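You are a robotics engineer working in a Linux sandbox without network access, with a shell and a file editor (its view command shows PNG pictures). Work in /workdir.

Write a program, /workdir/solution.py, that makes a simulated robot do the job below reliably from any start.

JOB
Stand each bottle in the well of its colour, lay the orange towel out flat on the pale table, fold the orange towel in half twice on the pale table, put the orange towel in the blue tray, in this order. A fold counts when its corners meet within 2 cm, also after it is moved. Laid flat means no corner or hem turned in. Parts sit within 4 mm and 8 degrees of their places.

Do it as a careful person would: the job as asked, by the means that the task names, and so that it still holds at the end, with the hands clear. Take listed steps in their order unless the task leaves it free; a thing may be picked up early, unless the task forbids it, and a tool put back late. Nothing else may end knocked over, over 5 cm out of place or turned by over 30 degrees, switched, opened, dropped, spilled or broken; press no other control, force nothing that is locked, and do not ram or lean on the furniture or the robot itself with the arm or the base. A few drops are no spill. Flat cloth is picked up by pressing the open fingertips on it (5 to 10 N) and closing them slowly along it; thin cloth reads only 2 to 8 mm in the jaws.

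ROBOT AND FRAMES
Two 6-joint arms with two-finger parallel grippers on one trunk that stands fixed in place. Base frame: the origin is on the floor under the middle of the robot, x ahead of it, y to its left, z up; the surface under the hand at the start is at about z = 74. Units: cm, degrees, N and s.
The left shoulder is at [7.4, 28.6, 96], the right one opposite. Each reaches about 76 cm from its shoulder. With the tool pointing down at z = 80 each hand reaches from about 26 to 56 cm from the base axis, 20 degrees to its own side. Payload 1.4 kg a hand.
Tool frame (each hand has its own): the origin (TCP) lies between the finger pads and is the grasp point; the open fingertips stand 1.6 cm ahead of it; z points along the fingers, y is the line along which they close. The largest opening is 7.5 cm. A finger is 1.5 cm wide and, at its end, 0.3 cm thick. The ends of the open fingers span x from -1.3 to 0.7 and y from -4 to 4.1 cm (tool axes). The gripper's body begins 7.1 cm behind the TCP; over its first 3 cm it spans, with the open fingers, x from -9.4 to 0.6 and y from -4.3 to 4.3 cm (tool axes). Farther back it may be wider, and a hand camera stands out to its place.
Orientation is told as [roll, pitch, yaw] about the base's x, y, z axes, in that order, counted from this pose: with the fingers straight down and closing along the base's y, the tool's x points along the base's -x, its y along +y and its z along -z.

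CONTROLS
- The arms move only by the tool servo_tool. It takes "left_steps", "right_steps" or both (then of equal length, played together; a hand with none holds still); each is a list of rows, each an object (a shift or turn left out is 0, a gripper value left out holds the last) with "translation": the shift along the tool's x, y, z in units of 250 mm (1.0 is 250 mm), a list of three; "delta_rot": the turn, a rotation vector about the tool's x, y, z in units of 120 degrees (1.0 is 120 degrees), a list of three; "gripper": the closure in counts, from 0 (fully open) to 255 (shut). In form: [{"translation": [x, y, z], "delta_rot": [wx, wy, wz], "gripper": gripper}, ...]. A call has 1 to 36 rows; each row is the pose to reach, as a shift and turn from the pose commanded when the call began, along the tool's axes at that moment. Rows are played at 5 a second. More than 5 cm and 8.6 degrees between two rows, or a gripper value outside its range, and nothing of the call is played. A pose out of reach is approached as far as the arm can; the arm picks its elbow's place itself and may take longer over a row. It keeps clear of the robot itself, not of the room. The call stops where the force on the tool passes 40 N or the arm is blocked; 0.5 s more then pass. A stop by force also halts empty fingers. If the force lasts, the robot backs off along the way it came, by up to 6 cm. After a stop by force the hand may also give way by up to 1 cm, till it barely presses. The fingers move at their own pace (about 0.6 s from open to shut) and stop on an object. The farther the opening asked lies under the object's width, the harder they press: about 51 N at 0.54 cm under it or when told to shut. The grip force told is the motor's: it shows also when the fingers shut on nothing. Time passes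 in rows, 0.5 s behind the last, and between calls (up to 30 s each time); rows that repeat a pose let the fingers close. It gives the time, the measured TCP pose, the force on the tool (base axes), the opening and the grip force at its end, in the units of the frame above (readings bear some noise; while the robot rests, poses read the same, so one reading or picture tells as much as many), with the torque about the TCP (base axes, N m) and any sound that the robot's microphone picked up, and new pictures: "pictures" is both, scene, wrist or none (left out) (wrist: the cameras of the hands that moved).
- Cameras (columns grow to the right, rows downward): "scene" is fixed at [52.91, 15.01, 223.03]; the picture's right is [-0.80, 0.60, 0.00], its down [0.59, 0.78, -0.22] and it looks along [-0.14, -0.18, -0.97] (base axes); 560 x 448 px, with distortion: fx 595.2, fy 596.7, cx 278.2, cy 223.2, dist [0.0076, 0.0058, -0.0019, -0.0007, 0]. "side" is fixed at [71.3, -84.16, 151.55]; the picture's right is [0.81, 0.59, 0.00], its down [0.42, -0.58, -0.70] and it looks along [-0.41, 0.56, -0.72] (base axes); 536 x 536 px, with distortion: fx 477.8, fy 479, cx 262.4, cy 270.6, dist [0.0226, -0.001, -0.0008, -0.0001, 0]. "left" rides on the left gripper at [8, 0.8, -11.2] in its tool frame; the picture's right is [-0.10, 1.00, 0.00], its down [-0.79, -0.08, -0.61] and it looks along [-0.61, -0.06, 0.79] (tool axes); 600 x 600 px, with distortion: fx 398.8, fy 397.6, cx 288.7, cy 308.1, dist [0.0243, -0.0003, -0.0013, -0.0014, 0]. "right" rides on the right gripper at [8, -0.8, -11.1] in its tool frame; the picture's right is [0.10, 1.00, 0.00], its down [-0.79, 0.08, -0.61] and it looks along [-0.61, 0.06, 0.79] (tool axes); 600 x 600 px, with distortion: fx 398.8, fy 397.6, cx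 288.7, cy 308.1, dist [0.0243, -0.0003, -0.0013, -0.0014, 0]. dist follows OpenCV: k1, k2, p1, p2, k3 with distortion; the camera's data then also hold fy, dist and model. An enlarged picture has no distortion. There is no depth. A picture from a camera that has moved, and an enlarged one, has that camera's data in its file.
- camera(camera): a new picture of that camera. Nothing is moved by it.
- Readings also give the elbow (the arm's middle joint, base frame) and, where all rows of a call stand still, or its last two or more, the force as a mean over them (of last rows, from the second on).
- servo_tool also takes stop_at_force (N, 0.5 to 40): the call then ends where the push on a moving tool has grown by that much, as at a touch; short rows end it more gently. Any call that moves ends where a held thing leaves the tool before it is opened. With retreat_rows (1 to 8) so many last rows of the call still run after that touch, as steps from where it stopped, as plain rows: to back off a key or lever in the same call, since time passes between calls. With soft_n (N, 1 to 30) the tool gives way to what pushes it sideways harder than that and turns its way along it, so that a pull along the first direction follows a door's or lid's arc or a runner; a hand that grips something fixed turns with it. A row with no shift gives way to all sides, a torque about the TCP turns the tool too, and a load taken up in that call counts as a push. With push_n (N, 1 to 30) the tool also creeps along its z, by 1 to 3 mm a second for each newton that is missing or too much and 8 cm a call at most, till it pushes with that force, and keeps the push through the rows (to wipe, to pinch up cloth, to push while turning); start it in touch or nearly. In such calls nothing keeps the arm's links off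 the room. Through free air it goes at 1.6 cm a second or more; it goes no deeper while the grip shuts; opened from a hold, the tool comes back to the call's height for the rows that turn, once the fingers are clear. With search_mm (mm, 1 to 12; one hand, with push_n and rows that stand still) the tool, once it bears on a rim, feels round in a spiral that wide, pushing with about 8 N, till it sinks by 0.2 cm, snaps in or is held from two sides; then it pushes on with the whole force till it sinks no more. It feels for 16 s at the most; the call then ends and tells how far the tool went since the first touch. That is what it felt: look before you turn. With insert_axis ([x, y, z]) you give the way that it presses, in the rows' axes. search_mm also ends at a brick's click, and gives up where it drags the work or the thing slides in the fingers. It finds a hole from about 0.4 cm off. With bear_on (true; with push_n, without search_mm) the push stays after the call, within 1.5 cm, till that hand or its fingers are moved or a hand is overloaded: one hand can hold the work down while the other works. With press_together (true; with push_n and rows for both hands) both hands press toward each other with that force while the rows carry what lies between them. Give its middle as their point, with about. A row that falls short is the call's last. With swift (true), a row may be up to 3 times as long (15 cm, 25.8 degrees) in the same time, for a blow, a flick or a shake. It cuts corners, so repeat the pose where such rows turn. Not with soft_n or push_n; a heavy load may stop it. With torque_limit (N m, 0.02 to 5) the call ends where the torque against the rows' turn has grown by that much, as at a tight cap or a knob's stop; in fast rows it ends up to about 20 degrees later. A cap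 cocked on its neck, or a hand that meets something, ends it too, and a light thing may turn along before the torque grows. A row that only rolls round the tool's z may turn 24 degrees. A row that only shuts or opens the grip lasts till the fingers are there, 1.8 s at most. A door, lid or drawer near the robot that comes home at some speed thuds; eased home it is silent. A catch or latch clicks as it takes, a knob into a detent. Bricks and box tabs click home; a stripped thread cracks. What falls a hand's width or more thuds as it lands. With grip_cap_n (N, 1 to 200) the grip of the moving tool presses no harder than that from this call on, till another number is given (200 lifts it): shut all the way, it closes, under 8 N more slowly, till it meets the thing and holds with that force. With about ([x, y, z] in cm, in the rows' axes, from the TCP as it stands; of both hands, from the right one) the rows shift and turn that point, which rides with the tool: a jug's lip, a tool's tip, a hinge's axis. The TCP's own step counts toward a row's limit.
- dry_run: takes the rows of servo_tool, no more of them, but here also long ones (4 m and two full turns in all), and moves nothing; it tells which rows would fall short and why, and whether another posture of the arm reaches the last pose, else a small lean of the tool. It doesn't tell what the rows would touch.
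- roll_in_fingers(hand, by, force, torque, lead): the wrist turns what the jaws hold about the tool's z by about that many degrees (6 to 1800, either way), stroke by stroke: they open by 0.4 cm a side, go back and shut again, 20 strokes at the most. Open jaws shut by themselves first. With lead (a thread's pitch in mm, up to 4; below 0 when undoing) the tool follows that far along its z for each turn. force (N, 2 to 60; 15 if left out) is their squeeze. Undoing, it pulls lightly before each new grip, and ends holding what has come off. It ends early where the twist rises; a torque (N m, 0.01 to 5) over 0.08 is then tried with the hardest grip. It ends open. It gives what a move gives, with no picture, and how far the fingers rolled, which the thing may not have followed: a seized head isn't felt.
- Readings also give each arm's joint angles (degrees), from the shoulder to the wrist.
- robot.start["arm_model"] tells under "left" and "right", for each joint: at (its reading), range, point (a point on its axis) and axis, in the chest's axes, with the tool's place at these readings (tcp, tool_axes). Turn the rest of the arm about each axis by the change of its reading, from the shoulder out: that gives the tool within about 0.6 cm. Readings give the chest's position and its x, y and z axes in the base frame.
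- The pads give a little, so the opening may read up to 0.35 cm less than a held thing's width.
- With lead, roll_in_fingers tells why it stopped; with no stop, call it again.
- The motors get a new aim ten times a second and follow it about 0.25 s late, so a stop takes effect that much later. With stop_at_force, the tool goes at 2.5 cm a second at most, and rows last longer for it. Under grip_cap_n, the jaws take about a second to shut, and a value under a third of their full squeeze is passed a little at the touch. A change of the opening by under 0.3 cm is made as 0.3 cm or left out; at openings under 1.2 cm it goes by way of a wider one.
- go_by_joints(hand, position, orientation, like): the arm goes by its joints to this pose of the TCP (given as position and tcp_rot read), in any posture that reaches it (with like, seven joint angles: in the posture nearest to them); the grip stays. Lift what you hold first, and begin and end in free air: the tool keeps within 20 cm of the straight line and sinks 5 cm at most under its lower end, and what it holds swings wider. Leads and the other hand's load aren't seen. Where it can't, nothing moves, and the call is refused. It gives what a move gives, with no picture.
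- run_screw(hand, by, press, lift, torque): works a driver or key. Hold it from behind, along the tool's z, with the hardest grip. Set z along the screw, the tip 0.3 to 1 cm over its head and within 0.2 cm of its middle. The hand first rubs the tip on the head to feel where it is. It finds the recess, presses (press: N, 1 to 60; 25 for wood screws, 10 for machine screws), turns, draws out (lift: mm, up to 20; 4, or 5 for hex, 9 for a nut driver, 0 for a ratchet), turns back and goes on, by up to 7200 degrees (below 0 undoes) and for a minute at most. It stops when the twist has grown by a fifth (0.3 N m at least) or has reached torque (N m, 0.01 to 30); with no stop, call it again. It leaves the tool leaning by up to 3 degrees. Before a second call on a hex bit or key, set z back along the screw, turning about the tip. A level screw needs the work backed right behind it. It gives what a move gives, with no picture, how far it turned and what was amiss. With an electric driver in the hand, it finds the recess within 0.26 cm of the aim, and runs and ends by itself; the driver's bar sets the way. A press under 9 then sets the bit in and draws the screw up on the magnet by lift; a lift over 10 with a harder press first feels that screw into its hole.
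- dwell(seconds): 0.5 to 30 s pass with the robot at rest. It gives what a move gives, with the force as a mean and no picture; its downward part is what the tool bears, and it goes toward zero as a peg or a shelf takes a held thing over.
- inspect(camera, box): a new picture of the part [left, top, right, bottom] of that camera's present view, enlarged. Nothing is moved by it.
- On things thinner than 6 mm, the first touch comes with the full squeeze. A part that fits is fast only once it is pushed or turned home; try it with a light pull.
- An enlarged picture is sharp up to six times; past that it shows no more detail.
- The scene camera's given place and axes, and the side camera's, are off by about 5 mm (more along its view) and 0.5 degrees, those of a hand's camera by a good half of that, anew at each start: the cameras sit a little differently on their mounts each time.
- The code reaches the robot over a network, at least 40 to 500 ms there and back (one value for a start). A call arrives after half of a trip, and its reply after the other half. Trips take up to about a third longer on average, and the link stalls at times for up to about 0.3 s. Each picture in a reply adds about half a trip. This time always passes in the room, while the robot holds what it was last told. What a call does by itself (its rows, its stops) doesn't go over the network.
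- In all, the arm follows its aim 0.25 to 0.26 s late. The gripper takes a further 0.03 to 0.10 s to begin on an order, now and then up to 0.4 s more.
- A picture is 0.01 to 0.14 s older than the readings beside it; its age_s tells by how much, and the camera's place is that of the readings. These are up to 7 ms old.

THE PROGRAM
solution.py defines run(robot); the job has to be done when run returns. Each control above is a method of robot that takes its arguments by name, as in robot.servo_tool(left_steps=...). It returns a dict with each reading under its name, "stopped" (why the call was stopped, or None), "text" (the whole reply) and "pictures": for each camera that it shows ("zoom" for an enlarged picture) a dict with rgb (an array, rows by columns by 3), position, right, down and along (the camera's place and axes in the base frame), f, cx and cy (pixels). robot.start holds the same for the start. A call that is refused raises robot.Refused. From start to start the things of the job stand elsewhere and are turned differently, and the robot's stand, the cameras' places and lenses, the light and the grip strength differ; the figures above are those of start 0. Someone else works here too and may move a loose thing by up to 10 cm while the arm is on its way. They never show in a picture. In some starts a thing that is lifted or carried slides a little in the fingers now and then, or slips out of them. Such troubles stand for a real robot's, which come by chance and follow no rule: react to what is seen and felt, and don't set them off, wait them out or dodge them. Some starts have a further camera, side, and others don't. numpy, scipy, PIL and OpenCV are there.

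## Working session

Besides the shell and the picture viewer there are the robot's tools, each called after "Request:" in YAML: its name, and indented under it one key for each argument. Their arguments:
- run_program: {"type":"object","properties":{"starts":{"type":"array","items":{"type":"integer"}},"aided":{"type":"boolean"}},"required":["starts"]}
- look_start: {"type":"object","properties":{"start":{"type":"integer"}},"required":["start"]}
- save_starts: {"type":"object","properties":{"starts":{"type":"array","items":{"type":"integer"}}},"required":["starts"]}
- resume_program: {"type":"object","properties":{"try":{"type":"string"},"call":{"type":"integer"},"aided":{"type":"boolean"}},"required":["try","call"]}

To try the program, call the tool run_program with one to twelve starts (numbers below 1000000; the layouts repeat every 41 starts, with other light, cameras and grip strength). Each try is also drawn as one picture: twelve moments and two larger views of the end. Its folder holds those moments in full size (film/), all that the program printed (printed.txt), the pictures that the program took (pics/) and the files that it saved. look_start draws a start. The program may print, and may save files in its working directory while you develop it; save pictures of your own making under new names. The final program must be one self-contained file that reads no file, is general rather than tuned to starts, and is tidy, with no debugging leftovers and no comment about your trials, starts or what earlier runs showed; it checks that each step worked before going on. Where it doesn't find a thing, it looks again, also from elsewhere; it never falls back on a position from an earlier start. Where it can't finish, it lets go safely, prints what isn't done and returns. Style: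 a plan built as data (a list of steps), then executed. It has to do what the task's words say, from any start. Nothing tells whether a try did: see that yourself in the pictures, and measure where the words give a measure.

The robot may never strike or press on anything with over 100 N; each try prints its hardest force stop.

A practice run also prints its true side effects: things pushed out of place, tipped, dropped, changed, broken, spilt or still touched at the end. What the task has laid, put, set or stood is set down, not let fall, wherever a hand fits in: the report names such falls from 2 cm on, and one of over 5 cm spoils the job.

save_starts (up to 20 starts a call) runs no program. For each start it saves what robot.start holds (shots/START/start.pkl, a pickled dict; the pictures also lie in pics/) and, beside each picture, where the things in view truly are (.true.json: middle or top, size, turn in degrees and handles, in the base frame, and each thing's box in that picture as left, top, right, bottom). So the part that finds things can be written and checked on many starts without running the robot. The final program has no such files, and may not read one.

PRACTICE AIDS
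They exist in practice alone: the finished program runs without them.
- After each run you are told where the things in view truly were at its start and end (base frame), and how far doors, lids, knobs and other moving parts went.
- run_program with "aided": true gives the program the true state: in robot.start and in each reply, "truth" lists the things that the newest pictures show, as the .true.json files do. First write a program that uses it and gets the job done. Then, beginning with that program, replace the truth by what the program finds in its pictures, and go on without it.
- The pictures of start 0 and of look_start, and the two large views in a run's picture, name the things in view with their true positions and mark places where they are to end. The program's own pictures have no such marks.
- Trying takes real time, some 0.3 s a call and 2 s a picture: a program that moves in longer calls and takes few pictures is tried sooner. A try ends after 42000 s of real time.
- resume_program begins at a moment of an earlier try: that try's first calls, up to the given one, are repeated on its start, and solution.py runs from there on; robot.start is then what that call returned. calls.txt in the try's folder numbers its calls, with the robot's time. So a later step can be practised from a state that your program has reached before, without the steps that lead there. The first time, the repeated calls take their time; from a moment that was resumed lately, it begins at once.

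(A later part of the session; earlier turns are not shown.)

```bash
cd /workdir && grep -n "def find_tray" -A24 src/p4_see.py | tail -12 && cat > /tmp/e2.py <<'EOF'
import sys;sys.path.insert(0,'/workdir/dev')
from ed import *
s=open('/workdir/src/p4_see.py').read()
a=s.index('    misfit, pose = min((fit_outline(view, mask, TRAY');b=s.index('        raise Trouble("the blue tray cannot be made out")')
s=s[:a]+'''    (misfit, pose), *others = sorted((fit_outline(
        view, mask, TRAY, frame(at_height(middle, TABLE_Z), facing), np.array([20, 20, 0, 0, 0, 60]), hidden)
        for facing in (0, yaw, yaw + 90)), key=itemgetter(0))
    crosswise = min((rival for rival, other in others if abs(other.R[:, 0] @ pose.R[:, 0]) < 0.8), default=9)
    dbg("tray", misfit, pose.p, bearing(pose.R[:, 0]), crosswise)  #dbg
    if misfit > min(0.8, crosswise - 0.3):
'''+s[b:]
open('/workdir/src/p4_see.py','w').write(s)
sub('p4_see','''        guesses = [frame(foot, 0), lying_pose(spot, along), lying_pose(spot, along + 180)]
''','''        guesses = [frame(foot, 0)] + [lying_pose(spot, along + 90 * k) for k in range(4)]
''')
sub('p8_towel','''    rig.set_jaws([hand], 3.4, rest=1, loaded=True)
''','''    room.tray = tray if stopped else chosen(frames, last)
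    rig.set_jaws([hand], 3.4, rest=1, loaded=True)
''')
EOF
python3 /tmp/e2.py && python3 dev/build.py tw && cd /tmp && sed -i "s/out.append('%.2f>%.2f(%.1f %.1f %.0f)'%(old\[v.n\],got\[0\]\[1\],\*(e-off\[0\]),a-off\[1\]))/out.append('%.2f>%.2f[%.1f]'%(old[v.n],got[0][1],got[0][4]))/; s/if v.n in old and v.name=='scene' and/if v.n in old and/; s/old\[v.n\]>0.2)/old[v.n]>0.2 or v.name!='scene')/" /workdir/dev/u4.py && (python3 /workdir/dev/u4.py 081 080 & python3 /workdir/dev/r1.py 081_start18 081_start0 081_start20 081_start23 | cut -c1-120; wait)
```

```text
262-                                    np.array([20, 20, 0, 0, 0, 60]), hidden)
263-                        for facing in (0, yaw, yaw + 90)), key=itemgetter(0))
264-    dbg("tray", misfit, pose.p, bearing(pose.R[:, 0]))  #dbg
265-    if misfit > 0.8:
266-        raise Trouble("the blue tray cannot be made out")
267-    # The tray is only ever turned to the right, so this range of bearings keeps its two ends apart.
268-    return frame(pose.p, (bearing(pose.R[:, 0]) + 125) % 180 - 125)
269-
270-
271-def slab(pose, size, rounding=0.0, berth=0.0):
272-    return Box(shifted(pose, size[2] / 2 * UP), size / 2 - rounding, rounding, berth)
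273-
2834 lines
080_start1
080_start10
080_start11
080_start12
080_start13 1.49>1.34[1.7] 1.49>1.34[1.7] 1.49>1.34[1.7]
080_start2 0.23>0.23[2.7] 0.23>0.23[2.7] 0.22>0.23[2.7] 0.23>0.23[2.7] 0.22>0.22[2.7] 0.24>0.23[2.7] 0.26>0.14[2.6]
080_start3 0.95>0.95[2.9] 0.96>0.97[2.9] 0.95>0.96[2.9] 0.44>0.10[2.1] 0.42>0.03[1.8] 0.34>0.09[2.3]
080_start4 0.22>0.23[3.0] 0.22>0.23[3.0] 0.22>0.22[3.0] 0.23>0.23[3.0] 0.23>0.12[2.1] 0.24>0.12[2.1] 0.22>0.20[3.0]
080_start5
080_start6
080_start7 0.32>0.12[2.1]
080_start9
081_start0 0.28>0.09[2.7] 0.29>0.06[2.6] 0.28>0.09[2.7] 0.28>0.08[2.7]
081_start14
081_start15 0.23>0.05[2.4] 0.22>0.04[2.4] 0.30>0.03[2.4]
081_start16
081_start17 0.65>0.20[2.2] 0.85>0.20[2.2] 0.05>0.37[0.4] 4.60>3.74[3.8]
081_start18
081_start19 0.45>0.09[2.2] 0.48>0.07[2.2] 0.52>0.08[2.1]
081_start20
081_start21
081_start22 0.28>0.13[2.6]
081_start23
081_start8 0.21>0.21[2.7] 0.22>0.23[2.7] 0.22>0.21[2.7] 0.23>0.25[2.7] 0.23>0.25[2.7] 0.21>0.22[2.7]
081_start18 27
   24: rS0.2 pS0.1 yS0.3 bL0.0 gS2.1!!
   82: rS0.2 pS0.2 yS0.1 bL0.1 gL0.1
   90: rS0.2 pS0.2 yS0.1 bL0.0 gL0.2
   116: rS0.2 pS0.2 yS0.1 bL0.1 gL0.0
   156: rS0.2 pS0.2 yS0.1 bS0.2 gL0.1
   164: rS0.2 pS0.2 yS0.1 bS0.2 gL0.2
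   172: rS0.2 pS0.2 yS0.1 bS0.2 gL0.2
   181: rS0.2 pS0.2 yS0.1 bS0.2 gL0.2
081_start0 3
   24: rL0.6 pS0.3 yS0.4 bS0.5 gL0.7
   82: rL0.5 pS0.1 yS0.1 bS0.1 gL0.9!!
   128: rS0.2 pS0.1 yS0.1 bS0.1 gL0.8!!
081_start20 1
   24: rS0.7 pL1.0!! yL0.6 bS0.9!! gS0.5
081_start23 1
   24: rL0.4 pS0.1 yS0.2 bS0.2 gL0.3
```

```bash
cd /tmp && grep -E "\] tray [0-9]|NOT FOUND" /workdir/runs/080_start13/log.txt | cut -c1-70 | head -8;grep -E "\] tray [0-9]|NOT FOUND" /workdir/runs/080_start3/log.txt | cut -c1-70| head -8; cat > /workdir/dev/u5.py <<'EOF'
import sys,os;sys.path.insert(0,'/workdir/dev');os.chdir('/tmp')
from v import *
from sol import *
import re,sol
ims=[]
for run in('080_start13','080_start3'):
    log=open(f'/workdir/runs/{run}/log.txt').read();old={int(n):float(m) for n,m in re.findall(r'\[(\d+) \d+s\] tray (\d[\d.]*) ',log)}
    v=[v for v in views(run) if old.get(v.n,0)>0.9][0]
    m=coloured(v,'pale blue');im=v.rgb.copy();im[morph(m,cv2.MORPH_GRADIENT,1)&m]=(255,0,255);ims.append(im)
montage(ims,2,'/workdir/viz/a.jpg',list('ab'),560)
V=views('081_start18');v=[v for v in V if v.n==24][0];room=Room();room.wall=find_wall([u for u in V if u.name=='scene' and u.n>=21][0]);room.holder=find_holder(v);room.board=find_board(v,room.holder)
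_r=sol.refit_bottle
def r(view,mask,guess,hidden=None):
    o=_r(view,mask,guess,hidden);print(mask.sum(),guess.R[:,2],round(o[0],2),o[1].p,o[1].R[:,2]);return o
sol.refit_bottle=r;find_bottle(room,'green',v)
EOF
python3 /workdir/dev/u5.py
```

```text
[198 282s] tray 0.18 [ 38.75 -45.11  74.  ] 173.96
[239 381s] tray 0.18 [ 38.74 -45.1   74.  ] 173.94
[246 387s] tray 0.18 [ 38.75 -45.1   74.  ] 173.92
[257 410s] tray 0.18 [ 38.75 -45.11  74.  ] 173.96
[277 454s] tray 0.18 [ 38.75 -45.11  74.  ] 173.95
[295 494s] tray 0.17 [ 38.74 -45.1   74.  ] 173.9
[315 531s] tray 0.18 [ 38.76 -45.11  74.  ] 173.95
[321 540s] tray 0.07 [ 38.77 -44.91  74.  ] -6.3
[214 307s] tray 0.2 [ 50.17 -52.67  74.  ] 157.07
[256 413s] tray 0.2 [ 50.18 -52.67  74.  ] -22.95
[276 459s] tray 0.19 [ 50.16 -52.65  74.  ] -22.96
[296 504s] tray 0.19 [ 50.17 -52.65  74.  ] 157.05
[314 534s] tray 0.19 [ 50.17 -52.65  74.  ] 157.05
[326 557s] tray 0.18 [ 50.16 -52.64  74.  ] -22.97
[344 589s] tray 0.18 [ 50.16 -52.64  74.  ] -22.95
[362 621s] tray 0.18 [ 50.16 -52.64  74.  ] -22.97
350 [0. 0. 1.] 0.33 [20.49 12.93 74.9 ] [0. 0. 1.]
350 [-0.22 -0.97  0.  ] 0.71 [22.48 14.01 76.35] [-0.97 -0.25  0.  ]
350 [ 0.97 -0.22  0.  ] 0.83 [15.18 11.94 76.35] [0.96 0.28 0.  ]
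350 [0.22 0.97 0.  ] 0.83 [15.29 11.58 76.35] [0.94 0.34 0.  ]
350 [-0.97  0.22  0.  ] 0.71 [22.44 14.13 76.35] [-0.94 -0.34  0.  ]
350 [0. 0. 1.] 0.32 [20.69 13.17 74.  ] [0. 0. 1.]
```

View /workdir/viz/a.jpg

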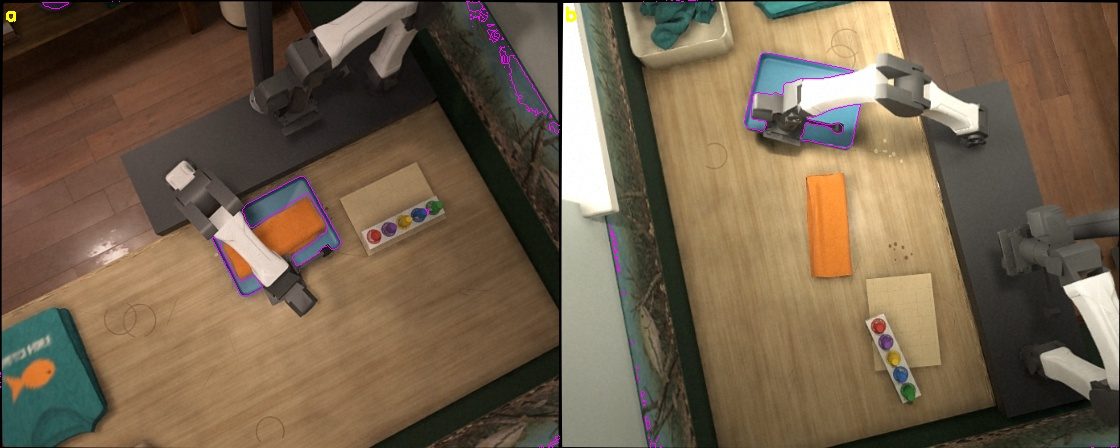

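```bash
cd /workdir && sed -n 66,376p src/p5_bottles.py | grep -v "#dbg"
```

```text
def search_table(rig, room):
    """Find the wall and the towel; gives points that take in the bottles and their holder."""
    clear_view(rig, Grid((17, -15), (55, 55), 4).points(), room.obstacles())
    view, points = rig.look(TABLE.corners()), TABLE.points()
    room.wall = room.wall or find_wall(view)

    def where(mask):
        return points[morph(mask_from_above(view, mask, TABLE), cv2.MORPH_OPEN, 2)][::7]

    room.cloth = where(coloured(view, "orange") & broad_patches(view, "orange"))
    white = (norm(tint(view)) < 0.12) & (view.rgb[..., 1] * view.balance[1] > 100)
    things = where(np.any([coloured(view, colour) for colour in COLOURS] + [white], axis=0)
                   & ~broad_patches(view, "pale blue"))
    things = things[np.all((things[:, :2] > [16, -35]) & (things[:, :2] < 72), axis=1)
                    & (local(room.wall, things)[:, 1] < -0.8) & ~behind_arms(rig, things)]
    return (things[:, None] + circle(5, count=8)).reshape(-1, 3) if len(things) else BENCH.corners()


def survey_bench(rig, room):
    """Find the holder, the board and the bottles in a scene view."""
    raise_hands(rig, room.obstacles())
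    if len(room.bottles) < len(COLOURS):
        extent = search_table(rig, room)
    else:
        extent = np.vstack([bottle.p + circle(11, count=8) for bottle in room.bottles.values()]
                           + [placed(room.holder.pose, rectangle(34, 16))])
    view = view_of(rig, room, extent)
    room.holder = first_found(find_holder, [view], closer_views_of_holder(rig, room))
    room.board, room.bottles = find_board(view, room.holder), {}
    for colour in COLOURS:
        if not room.held or colour != room.held.colour:
            with contextlib.suppress(Trouble):
                room.bottles[colour] = find_bottle(room, colour, view)


def reach_cost(rig, hand, poses, obstacles, opening):
    """The cost of coming down to these poses from above."""
    rise = aloft(poses).p - poses.p
    return sum(weight * awkwardness(rig, hand, shifted(poses, share * rise), obstacles, opening)
               for share, weight in ((0, 1), (0.35, 0.2), (1, 0.5)))


def plan_transfer(rig, room, colour, leans, spins, height, places, place_costs=0.0):
    """The cost of the easiest way to take a bottle to one of these places, and that way."""
    obstacles, openings, plans = room.obstacles(but=[colour]), (5.0, 3.8), []
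    for hand, lean in itertools.product(HANDS, leans):
        grips = grip_at(height, attitude(spins, lean))
        picks = joined(room.bottles[colour], grips)
        taking = np.array([reach_cost(rig, hand, picks, obstacles, opening) + 5 - opening
                           for opening in openings])
        if np.isinf(taking.min()):
            continue
        ends = joined(places, chosen(grips, 0))
        total = (taking[..., None] + reach_cost(rig, hand, ends, obstacles, 3.9) + place_costs
                 + (norm(inverse(hand, picks)[:, None] - inverse(hand, ends)) / 200) ** 2)
        wide, k, m = np.unravel_index(total.argmin(), total.shape)
        place = joined(chosen(ends, m), inverted(chosen(grips, k)))
        plans.append((total.min() + ((lean - np.median(leans)) / 25) ** 2 + 2 * (hand == "right"),
                      Transfer(hand, chosen(grips, k), openings[wide], place)))
    return min(plans, key=itemgetter(0), default=(np.inf, None))


def colourless(view):
    """Where a view shows the dark fingers, deep shade or a label."""
    dark = (view.rgb * view.balance).max(-1) < 75
    return morph(dark | (norm(tint(view)) < 0.17), cv2.MORPH_OPEN, 2)


def see_bottle(view, room, colour):
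    """The pose of a resting bottle in a hand camera's view."""
    guess = room.bottles[colour]
    region = np.vstack([circle(BOTTLE_RADIUS + 3, z) for z in (-2, BOTTLE_HEIGHT + 2)])
    others = [morph(coloured(view, other), cv2.MORPH_OPEN, 7) for other in COLOURS if other != colour]
    others, blank = np.any(others, axis=0), colourless(view)
    seen = fit_bottle(view, colour, room.holder, placed(guess, region),
                      lambda mask: refit_bottle(view, mask, guess, others | blank & ~mask))
    return seen


def holds_bottle(rig, room):
    return bool(room.held) and 2.3 < rig.arms[room.held.hand].opening < 3.2


def fetch_bottle(rig, room, colour, transfer):
    """Pick a bottle up and bring it high over its place."""
    hand, bottle = transfer.hand, room.bottles[colour]
    make_way(rig, opposite(hand), room.obstacles())
    pick = joined(bottle, transfer.grip)
    approach(rig, {hand: aloft(pick)}, room.obstacles(), opening=transfer.opening)
    if not rig.arms[hand].camera.shows(local(aloft(pick), placed(bottle, BOTTLE)), 25).all():
        rig.go(hand, shifted(pick, (5.5 if stands(bottle) else 3.5) * UP))
    seen = see_bottle(rig.hand_view(hand), room, colour)
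    pick = joined(seen, transfer.grip)
    gap = clearance(hand, pick, room.obstacles(but=[colour]), transfer.opening)
    if norm(seen.p - bottle.p) > 3 or min(gap + 0.5, rig.arms[hand].slack(pick)) < 0:
        raise Trouble(f"the {colour} bottle is not where it was")
    descend(rig, hand, pick, 0.3)
    rig.set_jaws([hand], 0.0, rest=2, grip_cap_n=BOTTLE_SQUEEZE)
    if rig.arms[hand].opening > 2.9:
        rig.call("dwell", seconds=0.7)
    room.held = Held(hand, colour, joined(inverted(seen), rig.arms[hand].pose))
    if not holds_bottle(rig, room):
        raise Trouble(f"the {hand} hand missed the {colour} bottle")
    del room.bottles[colour]
    rig.go(hand, shifted(pick, 1.5 * UP), aloft(pick))
    approach(rig, {hand: aloft(joined(transfer.place, transfer.grip))}, room.obstacles())


def held_pose(rig, room):
    if not holds_bottle(rig, room):
        raise Trouble(f"the {room.held.colour} bottle has left the {room.held.hand} hand")
    return joined(rig.arms[room.held.hand].pose, inverted(room.held.grip))


def lower_bottle(rig, room, place, up):
    """Lower the held bottle to the level of a place or to a touch; gives how far it stays above."""
    hand, arm = room.held.hand, rig.arms[room.held.hand]
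    above = (held_pose(rig, room).p - place.p) @ up
    for level in np.linspace(above, -0.1, 2 + int(max(above, 0) / 1.6))[1:]:
        stopped = rig.move({hand: [shifted(arm.aim, (level - above) * up)]}, speed=3, loaded=True)
        above = (held_pose(rig, room).p - place.p) @ up
        if above > level + (0.25 if arm.force[2] > 7 else 0.45):
            if not stopped:
                rig.move({hand: [shifted(arm.aim, (above - level - 0.1) * up)]}, loaded=True)
            break
    return above


def release_bottle(rig, room, place):
    hand, room.bottles[room.held.colour] = room.held.hand, place
    rig.set_jaws([hand], 3.9, grip_cap_n=200, loaded=True)
    room.held = None
    rig.move({hand: [shifted(rig.arms[hand].aim, z * UP) for z in (1.5, 4.5)]})
    raise_hands(rig, room.obstacles(), [hand])


def set_bottle_down(rig, room, place):
    descend(rig, room.held.hand, shifted(joined(place, room.held.grip), 1.2 * UP), 0.5)
    lower_bottle(rig, room, shifted(place, -0.9 * UP), UP)
    release_bottle(rig, room, place)


def sight_well(rig, room):
    """Fit the holder in the hand's camera, from where the hand and its load do not hide the well."""
    hand, colour, _ = room.held
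    view, start = rig.hand_view(hand), rig.arms[hand].aim
    shifts = combinations(*[(0, -3, 3, -6, 6, -9, 9)] * 2, (0, 5)).T
    ring = placed(room.over_well(colour, 0), circle(RING_RADIUS))
    load = np.vstack([placed(held_pose(rig, room), BOTTLE), rig.arms[hand].tip])
    rows = view.pixel(ring - shifts[:, None])[..., 1]
    seen = (view.shows(ring - shifts[:, None], 10) & (rows < view.pixel(load)[:, 1].min())).mean(1)
    if seen[0] < 0.6:
        poses = Pose(start.p + shifts, np.tile(start.R, (len(shifts), 1, 1)))
        cost = awkwardness(rig, hand, poses, room.obstacles(), 3.0) + norm(shifts) - 40 * seen
        rig.go(hand, chosen(poses, cost.argmin()))
        view = rig.hand_view(hand)
        rig.go(hand, start)
    room.holder = fit_holder(view, room.holder)


def insert_bottle(rig, room, colour):
    """Take a standing bottle to its well, and see that it stands there."""
    over_well = partial(room.over_well, colour)
    cost, transfer = plan_transfer(rig, room, colour, range(-50, 51, 10), YAWS, 4.4,
                                   stacked([over_well(-WELL_DEPTH, yaw) for yaw in YAWS]))
    if np.isinf(cost):
        raise Trouble(f"no grip takes the {colour} bottle to its well")
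    hand, arm = transfer.hand, rig.arms[transfer.hand]
    facing = bearing(transfer.place.R[:, 0] @ room.holder.pose.R)
    fetch_bottle(rig, room, colour, transfer)
    sight_well(rig, room)
    descend(rig, hand, joined(over_well(1.2, facing), room.held.grip), 0.5)
    with contextlib.suppress(Trouble):
        room.holder = fit_holder(rig.hand_view(hand), room.holder)
    rig.settle(hand, joined(over_well(0.6, facing), room.held.grip), 0.1)
    seat, up = over_well(-WELL_DEPTH), room.holder.pose.R[:, 2]
    if lower_bottle(rig, room, seat, up) > 0.8:
        rig.move({hand: [arm.aim]}, rest=2, push_n=6, search_mm=6,
                 insert_axis=(-up @ arm.aim.R).tolist())
    if local(seat, held_pose(rig, room).p)[2] > 0.8:
        raise Trouble(f"the {colour} bottle does not go into its well")
    release_bottle(rig, room, seat)
    if not shows_seated(rig.hand_view(hand), room, colour):
        survey_bench(rig, room)


def free_places(room, colour, near, upright):
    """Poses in which a bottle can be put down with room around it, and a cost for each."""
    radius = BOTTLE_RADIUS if upright else BOTTLE_HEIGHT / 2
    spots = Grid((23, -6), (52, 56), 3).points().reshape(-1, 3)
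    grounds = room.ground(spots[:, None] + circle(radius + 1.2, count=12))
    spots = at_height(spots, grounds[:, 0])
    gap = np.min([box_distance(box, spots + 2 * UP) for box in room.obstacles(but=[colour, "board"])]
                 + [room.off_towel(spots)], axis=0)
    cost = 4 * np.clip(1 - (gap - radius) / 7, 0, 1) ** 2 + (norm(spots - near) / 40) ** 2
    fit = (np.ptp(grounds, axis=1) == 0) & (gap > radius + 1.5)
    spot, yaw = combinations(np.flatnonzero(fit), YAWS[::2]).astype(int)
    if upright:
        return Pose(spots[spot], turn_by(yaw[:, None] * UP)), cost[spot]
    return lying_pose(spots[spot], yaw), cost[spot]


def park_bottle(rig, room):
    """Put the held bottle down on a free place."""
    (hand, colour, grip), now = room.held, held_pose(rig, room)
    places, costs = free_places(room, colour, now.p, stands(now))
    costs += reach_cost(rig, hand, joined(places, grip), room.obstacles(), 3.9)
    if np.isinf(costs.min()):
        raise Trouble(f"there is no place to put the {colour} bottle down")
    place = chosen(places, costs.argmin())
    approach(rig, {hand: aloft(joined(place, grip))}, room.obstacles())
    set_bottle_down(rig, room, place)


def part_bottles(rig, room, colour):
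    """Open the fingers in the groove between a lying bottle and its neighbour."""
    middles = {name: placed(bottle, 3 * UP) for name, bottle in room.bottles.items()
               if not stands(bottle)}
    pair = sorted(middles, key=lambda name: norm(middles[name] - middles[colour]))[:2]
    groove = np.mean([middles[name] for name in pair], axis=0) + 1.05 * UP
    flip, lean = combinations((0, 180), range(-40, 41, 10))
    poses = tip_pose(groove, attitude(bearing(room.bottles[colour].R[:, 2]) + flip, lean))
    costs = {hand: awkwardness(rig, hand, poses, room.obstacles(but=pair), 3.0) + (lean / 25) ** 2
             for hand in HANDS}
    hand = min(HANDS, key=lambda name: costs[name].min())
    if not 2 < norm(middles[pair[0]] - middles[pair[-1]]) < 4.8 or np.isinf(costs[hand].min()):
        raise Trouble(f"the {colour} bottle lies where no hand can take it")
    pose = chosen(poses, costs[hand].argmin())
    make_way(rig, opposite(hand), room.obstacles())
    approach(rig, {hand: aloft(pose)}, room.obstacles(), opening=0.0)
    descend(rig, hand, shifted(pose, 1.2 * UP), 0.2)
    pose = shifted(rig.arms[hand].aim, -1.2 * UP)
    rig.go(hand, pose, opening=[0, 0, 1.3, 1.7, 2.1, 2.5, 2.9], loaded=True)
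    rig.go(hand, aloft(pose))
    survey_bench(rig, room)


def plan_righting(rig, room, colour):
    """How to stand a lying bottle on a free place, or else lay it where that can be done.

    In a tight spot, the hand may take it near either end, and tilt aside as far as the table lets it.
    """
    def best(leans, heights, tilts, places, costs):
        few = np.argsort(costs)[:900]
        return min((plan_transfer(rig, room, colour, sign * leans, np.add(spin, tilts), height,
                                  chosen(places, few), costs[few])
                    for sign, spin in ((1, 0), (-1, 180)) for height in heights), key=itemgetter(0))

    near = room.bottles[colour].p
    cost, transfer = best(np.arange(36, 61, 6), [4.4], [0], *free_places(room, colour, near, True))
    if cost < 12:
        return cost, transfer
    places, costs = free_places(room, colour, near, False)
    costs += 2 * np.min([reach_cost(rig, hand, joined(places, grip_at(4.4, R)),
                                    room.obstacles(but=[colour]), 5.0) + (hand == "right")
                         for hand in HANDS for R in (attitude(0, 54), attitude(180, -48))], axis=0)
    cost, transfer = best(np.arange(60, 121, 15), [3.0], [0], places, costs)
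    if np.isfinite(cost):
        return cost, transfer
    return best(np.arange(36, 145, 6), [1.8, 4.4], [0, 16, -16], places, costs)


def seat_bottle(rig, room, colour):
    """Stand a bottle in its well, by way of other places if it lies."""
    for _ in range(4):
        if colour not in room.bottles:
            room.bottles[colour] = first_found(partial(find_bottle, room, colour), views_from_elsewhere(rig, room))
        if room.seated(colour):
            return
        if stands(room.bottles[colour]):
            insert_bottle(rig, room, colour)
            return
        cost, transfer = plan_righting(rig, room, colour)
        if np.isinf(cost):
            part_bottles(rig, room, colour)
        else:
            fetch_bottle(rig, room, colour, transfer)
            set_bottle_down(rig, room, transfer.place)


def all_seated(room):
    return all(map(room.seated, COLOURS))


def seat_next_bottle(rig, room):
    """A well by the wall comes first, then standing bottles, then those with few neighbours."""
    def rank(colour):
        bottle = room.bottles.get(colour)
        if not bottle:
            return 9
        if local(room.wall, room.over_well(colour, 0).p)[1] > -7.5:
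            return -1
        return 0 if stands(bottle) else sum(norm(other.p - bottle.p) < 4.5
                                            for other in room.bottles.values())

    colour = min(itertools.filterfalse(room.seated, COLOURS),
                 key=lambda colour: (room.tries[colour] // 2, rank(colour)))
    room.tries[colour] += 1
    seat_bottle(rig, room, colour)
    if all_seated(room):
        survey_bench(rig, room)
```

```bash
cd /workdir && wc -l src/*.py && cat src/p7_cloth.py
```

```text
     1 src/all.py
    54 src/cyc.py
    79 src/dbg.py
    22 src/e1.py
    22 src/e2.py
    26 src/e3.py
    74 src/lib0.py
   105 src/old_p6.py
   521 src/p1_base.py
   199 src/p2_reach.py
   150 src/p3_calibrate.py
   333 src/p4_see.py
   376 src/p5_bottles.py
   138 src/p6_towel_see.py
   207 src/p7_cloth.py
   719 src/p8_towel.py
   110 src/p9_job.py
    23 src/pat.py
     7 src/pv.py
    13 src/res.py
    57 src/t1.py
    14 src/t10.py
    11 src/t11.py
    23 src/t12.py
    29 src/t13.py
     5 src/t14.py
     9 src/t15.py
    19 src/t16.py
     7 src/t17.py
     5 src/t18.py
     5 src/t19.py
    27 src/t2.py
    30 src/t20.py
    26 src/t21.py
    42 src/t22.py
    40 src/t23.py
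    38 src/t24.py
    21 src/t25.py
    19 src/t26.py
    19 src/t27.py
    22 src/t28.py
     5 src/t29.py
    40 src/t3.py
    15 src/t30.py
    42 src/t4.py
    40 src/t5.py
    35 src/t6.py
    37 src/t7.py
    19 src/t8.py
    15 src/t9.py
     2 src/tb.py
    29 src/tcommon.py
    18 src/te.py
    30 src/tfold.py
    51 src/tl.py
     6 src/tp.py
     2 src/tt.py
     2 src/tv.py
     2 src/tw.py
     7 src/var.py
  4044 total
# ---------------------------------------------------------------- handling cloth

EMPTY_JAWS = 0.03
SPLAY = 36.0
TILTS = combinations(*[range(-105, 106, 15)] * 3).T
TILTS = TILTS[norm(TILTS) <= 106]
PLATE_BERTH = OWN_BODY[0]._replace(rounding=1.5)

# One finger pins the cloth at the anchor. The other starts outside it, lower by the tilt, and
# sweeps along the bearing inward. Without drift, both sweep toward each other.
Pinch = namedtuple("Pinch", "anchor inward opening tilt drift", defaults=[1])


def best_pair(poses, costs):
    """The least cost for one or both hands, and the pose or row of poses that each takes for it."""
    if len(poses) == 1:
        (hand, total), = costs.items()
        return total.min(), {hand: chosen(poses[hand], total.argmin())}
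    few = {hand: np.argsort(costs[hand])[:90] for hand in HANDS}
    (left, radii), (right, _) = (arm_balls(hand, chosen(poses[hand], few[hand]), HAND_ROOM)
                                 for hand in HANDS)
    gap = norm(left[:, None, ..., :7, None, :] - right[..., None, :7, :]) - radii[:7, None] - radii[:7]
    total = (costs["left"][few["left"], None] + costs["right"][few["right"]]
             + tightness(gap.reshape(*gap.shape[:2], -1).min(-1)))
    picks = np.unravel_index(total.argmin(), total.shape)
    return total.min(), {hand: chosen(poses[hand], few[hand][k]) for hand, k in zip(HANDS, picks)}


def to_inner_finger(pinch, R):
    return R[..., 1] * np.sign(R[..., 1] @ heading(pinch.inward))[..., None]


def closed_to(pinch, pose, width):
    """The pose at which jaws that have closed to this width keep to the anchor and to the table."""
    drift = pinch.drift * (pinch.opening - width) / 2
    return shifted(pose, drift * to_inner_finger(pinch, pose.R) * [1, 1, -1])


def plan_pinches(rig, pinches, obstacles, freedom, then=None, yaws=(90, -90), leans=range(-30, 43, 6),
                 play=20):
    """The cost and the hands' poses for their pinches.

    freedom tells how far the jaws may turn. then gives each hand a motion that is to follow, and
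    play how far they may turn during that.
    """
    off, flip, lean = combinations(freedom * np.arange(-2, 3) / 1.5, yaws, leans)
    poses, costs, obstacles = {}, {}, obstacles + [PLATE_BERTH]
    for hand, pinch in pinches.items():
        R = (attitude(pinch.inward + flip + off, 0, -np.sign(flip) * pinch.tilt)
             @ turn_by(np.outer(lean, [0, -1, 0])))
        tips = pinch.anchor - pinch.opening / 2 * to_inner_finger(pinch, R)
        # A leaning finger stands on one corner of its end.
        tips += 0.5 * R[..., 0] * np.clip(3 * R[:, 2:, 0], -1, 1)
        poses[hand] = low = tip_pose(tips, R)
        other = rig.arms[opposite(hand)].aim if len(pinches) == 1 else None
        costs[hand] = (off / freedom) ** 2 + (lean / 25) ** 2 + sum(
            awkwardness(rig, hand, pose, obstacles, opening, other) / 2.5 for pose, opening in (
                (aloft(low), pinch.opening), (shifted(low, 7 * UP), pinch.opening),
                (low, pinch.opening), (closed_to(pinch, low, 1.0), 1.0)))
        if then:
            later = awkwardness(rig, hand, joined(then[hand], low), obstacles)
            change = np.hypot(np.subtract.outer(off + flip, off + flip), np.subtract.outer(lean, lean))
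            costs[hand] += np.minimum((later + (change / play) ** 2).min(1), 30)
    return best_pair(poses, costs)


def hover(rig, poses, obstacles, opening):
    """Bring open hands a little over their poses, from above."""
    approach(rig, {hand: aloft(pose) for hand, pose in poses.items()}, obstacles, opening=opening)
    rig.travel({hand: [shifted(pose, z * UP) for z in (7, 5)] for hand, pose in poses.items()})


def gather(rig, hand, pinch, pose):
    """Press open fingertips on the cloth, and close them along it."""
    widths = np.r_[[pinch.opening] * 4, np.arange(pinch.opening, 1.2, -0.5), 0]
    # Rows in which a hand stands still would each wait for the fingers.
    way = {hand: [shifted(closed_to(pinch, pose, width), 0.12 * (1 - k % 2) * pose.R[:, 0])
                  for k, width in enumerate(widths)]}
    pressing = {"push_n": 6, "insert_axis": (-UP @ pose.R).tolist()}
    stopped = rig.move(way, opening=widths, **pressing)
    if stopped and rig.arms[hand].opening > pinch.opening - 1:
        stopped = rig.move(way, opening=widths, loaded=True)
    if stopped:
        rig.set_jaws([hand], 0.0, **pressing)


def pinch_cloth(rig, pinches, poses, obstacles, thickness=EMPTY_JAWS):
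    """Pinch up cloth of at least this thickness; gives where each hand's inner finger came down on it."""
    rig.travel({hand: [shifted(pose, z * UP) for z in (2.8, 1.6, 0.9, 0.4, 0)] for hand, pose in poses.items()},
               loaded=True)
    pinned = {hand: pinches[hand].anchor + rig.arms[hand].pose.p - pose.p for hand, pose in poses.items()}
    for hand, pose in poses.items():
        gather(rig, hand, pinches[hand], pose)
    dbg("dragged", [rig.arms[h].tip - pinned[h] for h in poses], [rig.arms[h].opening for h in poses])  #dbg
    if min(rig.arms[hand].opening for hand in poses) < thickness:
        let_go(rig, {hand: -heading(pinches[hand].inward) for hand in poses}, obstacles)
        raise Trouble("a pinch missed the cloth, or a layer of it")
    rig.travel({hand: [Pose(rig.arms[hand].pose.p + 3.5 * UP, pose.R)]
                for hand, pose in poses.items()}, speed=8)
    check_hold(rig, poses)
    return pinned


def holding(rig):
    return [hand for hand, arm in rig.arms.items() if EMPTY_JAWS < arm.opening < 3]


def check_hold(rig, hands):
    for hand in hands:
        if hand not in holding(rig):
            raise Trouble(f"the {hand} hand holds no cloth")


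def pursue(rig, ways, **options):
    """Lead hands through their waypoints, going on where a pose between two of them falls short."""
    hand = next(iter(ways))
    for _ in range(4):
        path = stacked([rig.arms[hand].aim] + ways[hand]).p
        stopped = rig.move(ways, **options)
        if stopped != OUT_OF_REACH:
            break
        away = norm(path - rig.arms[hand].pose.p)
        passed = np.argmin(away[:-1] + away[1:] - norm(np.diff(path, axis=0)))
        ways = {name: way[passed:] for name, way in ways.items()}
    return stopped


def carry(rig, stations, obstacles, pitching=0.5, **options):
    """Lead held cloth through stations.

    A station is ({hand: the fingertip's place with the tool's axes}, how far these may turn).
    pitching is what a turn about the line between the hands costs, as against other turns.
    """
    poses = {hand: arm.aim for hand, arm in rig.arms.items()}
    ways, obstacles = {hand: [] for hand in stations[0][0]}, obstacles + [PLATE_BERTH]
    for tips, freedom in stations:
        between = unit(tips["left"].p - tips["right"].p) if len(tips) > 1 else np.zeros(3)
        tilts = TILTS @ turn("z", -bearing(between))
        turned = (norm(tilts) ** 2 + (pitching - 1) * (tilts @ between) ** 2) / freedom ** 2
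        choices, costs = {}, {}
        for hand, tip in tips.items():
            choices[hand] = tip_pose(tip.p, turn_by(tilts) @ tip.R)
            motion = norm(inverse(hand, choices[hand]) - inverse(hand, poses[hand]))
            other = None if len(tips) > 1 else poses[opposite(hand)]
            costs[hand] = (turned + (motion / 120) ** 2
                           + awkwardness(rig, hand, choices[hand], obstacles, other=other))
        cost, best = best_pair(choices, costs)
        dbg("  carry", [(h[0], tips[h].p, turn_vector(best[h].R @ tips[h].R.T).round()) for h in tips], cost)  #dbg
        if np.isinf(cost):
            raise Trouble("the cloth cannot be carried there")
        poses.update(best)
        for hand in tips:
            ways[hand].append(best[hand])
    stopped = pursue(rig, ways, loaded=len(ways) > 1, **options)
    if stopped and (stopped == OUT_OF_REACH or "stop_at_force" not in options):
        raise Trouble(stopped)
    check_hold(rig, ways)


def station(yaws, line, ahead, height, span, splay, freedom, lean=0.0):
    """Hands over a line on the table; splay turns their jaws toward the corners' diagonals.

    ahead, height, splay and lean are for both hands alike, or pairs for the left and the right one.
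    """
    rows = np.transpose(np.broadcast_arrays(ahead, [span / 2, -span / 2], height, splay, lean))
    return {hand: Pose(placed(line, row[:3]),
                       line.R @ turn("y", -row[4]) @ attitude(yaws[hand] + HANDS[hand] * row[3]))
            for hand, row in zip(HANDS, rows) if hand in yaws}, freedom


def paired(hand, own, other):
    """A hand's own value and the other hand's, as a pair for the left and the right one."""
    return (own, other) if hand == "left" else (other, own)


def yaw_to_cloth(pinch, pose):
    return 90 * np.sign(wrapped(yaw_of(pose.R) - pinch.inward))


def let_go(rig, outward, obstacles, dabs=()):
    """Open the jaws with the inner fingers at rest, and leave each the way that its hem points.

    On their way these fingers dab the hem down, at the given distances.
    """
    aims, widths = {hand: rig.arms[hand].aim for hand in outward}, np.arange(1.5, 5.6)

    def leg(hand, width, along, rise):
        aim = aims[hand]
        drift = aim.R[:, 1] * np.sign(aim.R[:, 1] @ outward[hand])
        pose = shifted(aim, drift * (width - 0.5) / 2 + along * outward[hand] + rise * UP)
        lowest = placed(pose, FINGERTIP)[2] - abs(drift[2]) * width / 2
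        return shifted(pose, max(TABLE_Z + 0.9 - lowest, 0) * UP)

    def room_along(hand, way):
        return min(clearance(hand, stacked(way), obstacles + [PLATE_BERTH], widths[-1]).min(), 0.3)

    rig.move({hand: [leg(hand, w, 0, 0) for w in widths] for hand in aims}, opening=widths, loaded=True)
    # A hem that is to be dabbed at its very end is first left free to spring open.
    path = [(0, 2.2), (dabs[0] - 1, 1)] if dabs and dabs[0] > 1 else []
    path += [(at + 0.2 * k, rise) for at in dabs for k, rise in enumerate((0.2, -1.1, -1.1, 0.3))]
    path += [(dabs[-1] + 1, 2), (dabs[-1] + 1.2, 4)] if dabs else [(0.6, 0.3), (1, 2), (1.5, 4)]
    rig.move({hand: max(([leg(hand, widths[-1], share * along, rise) for along, rise in path]
                         for share in (1, 0.5, 0)), key=partial(room_along, hand)) for hand in aims},
             speed=8, loaded=True)
    raise_hands(rig, obstacles, outward)
```

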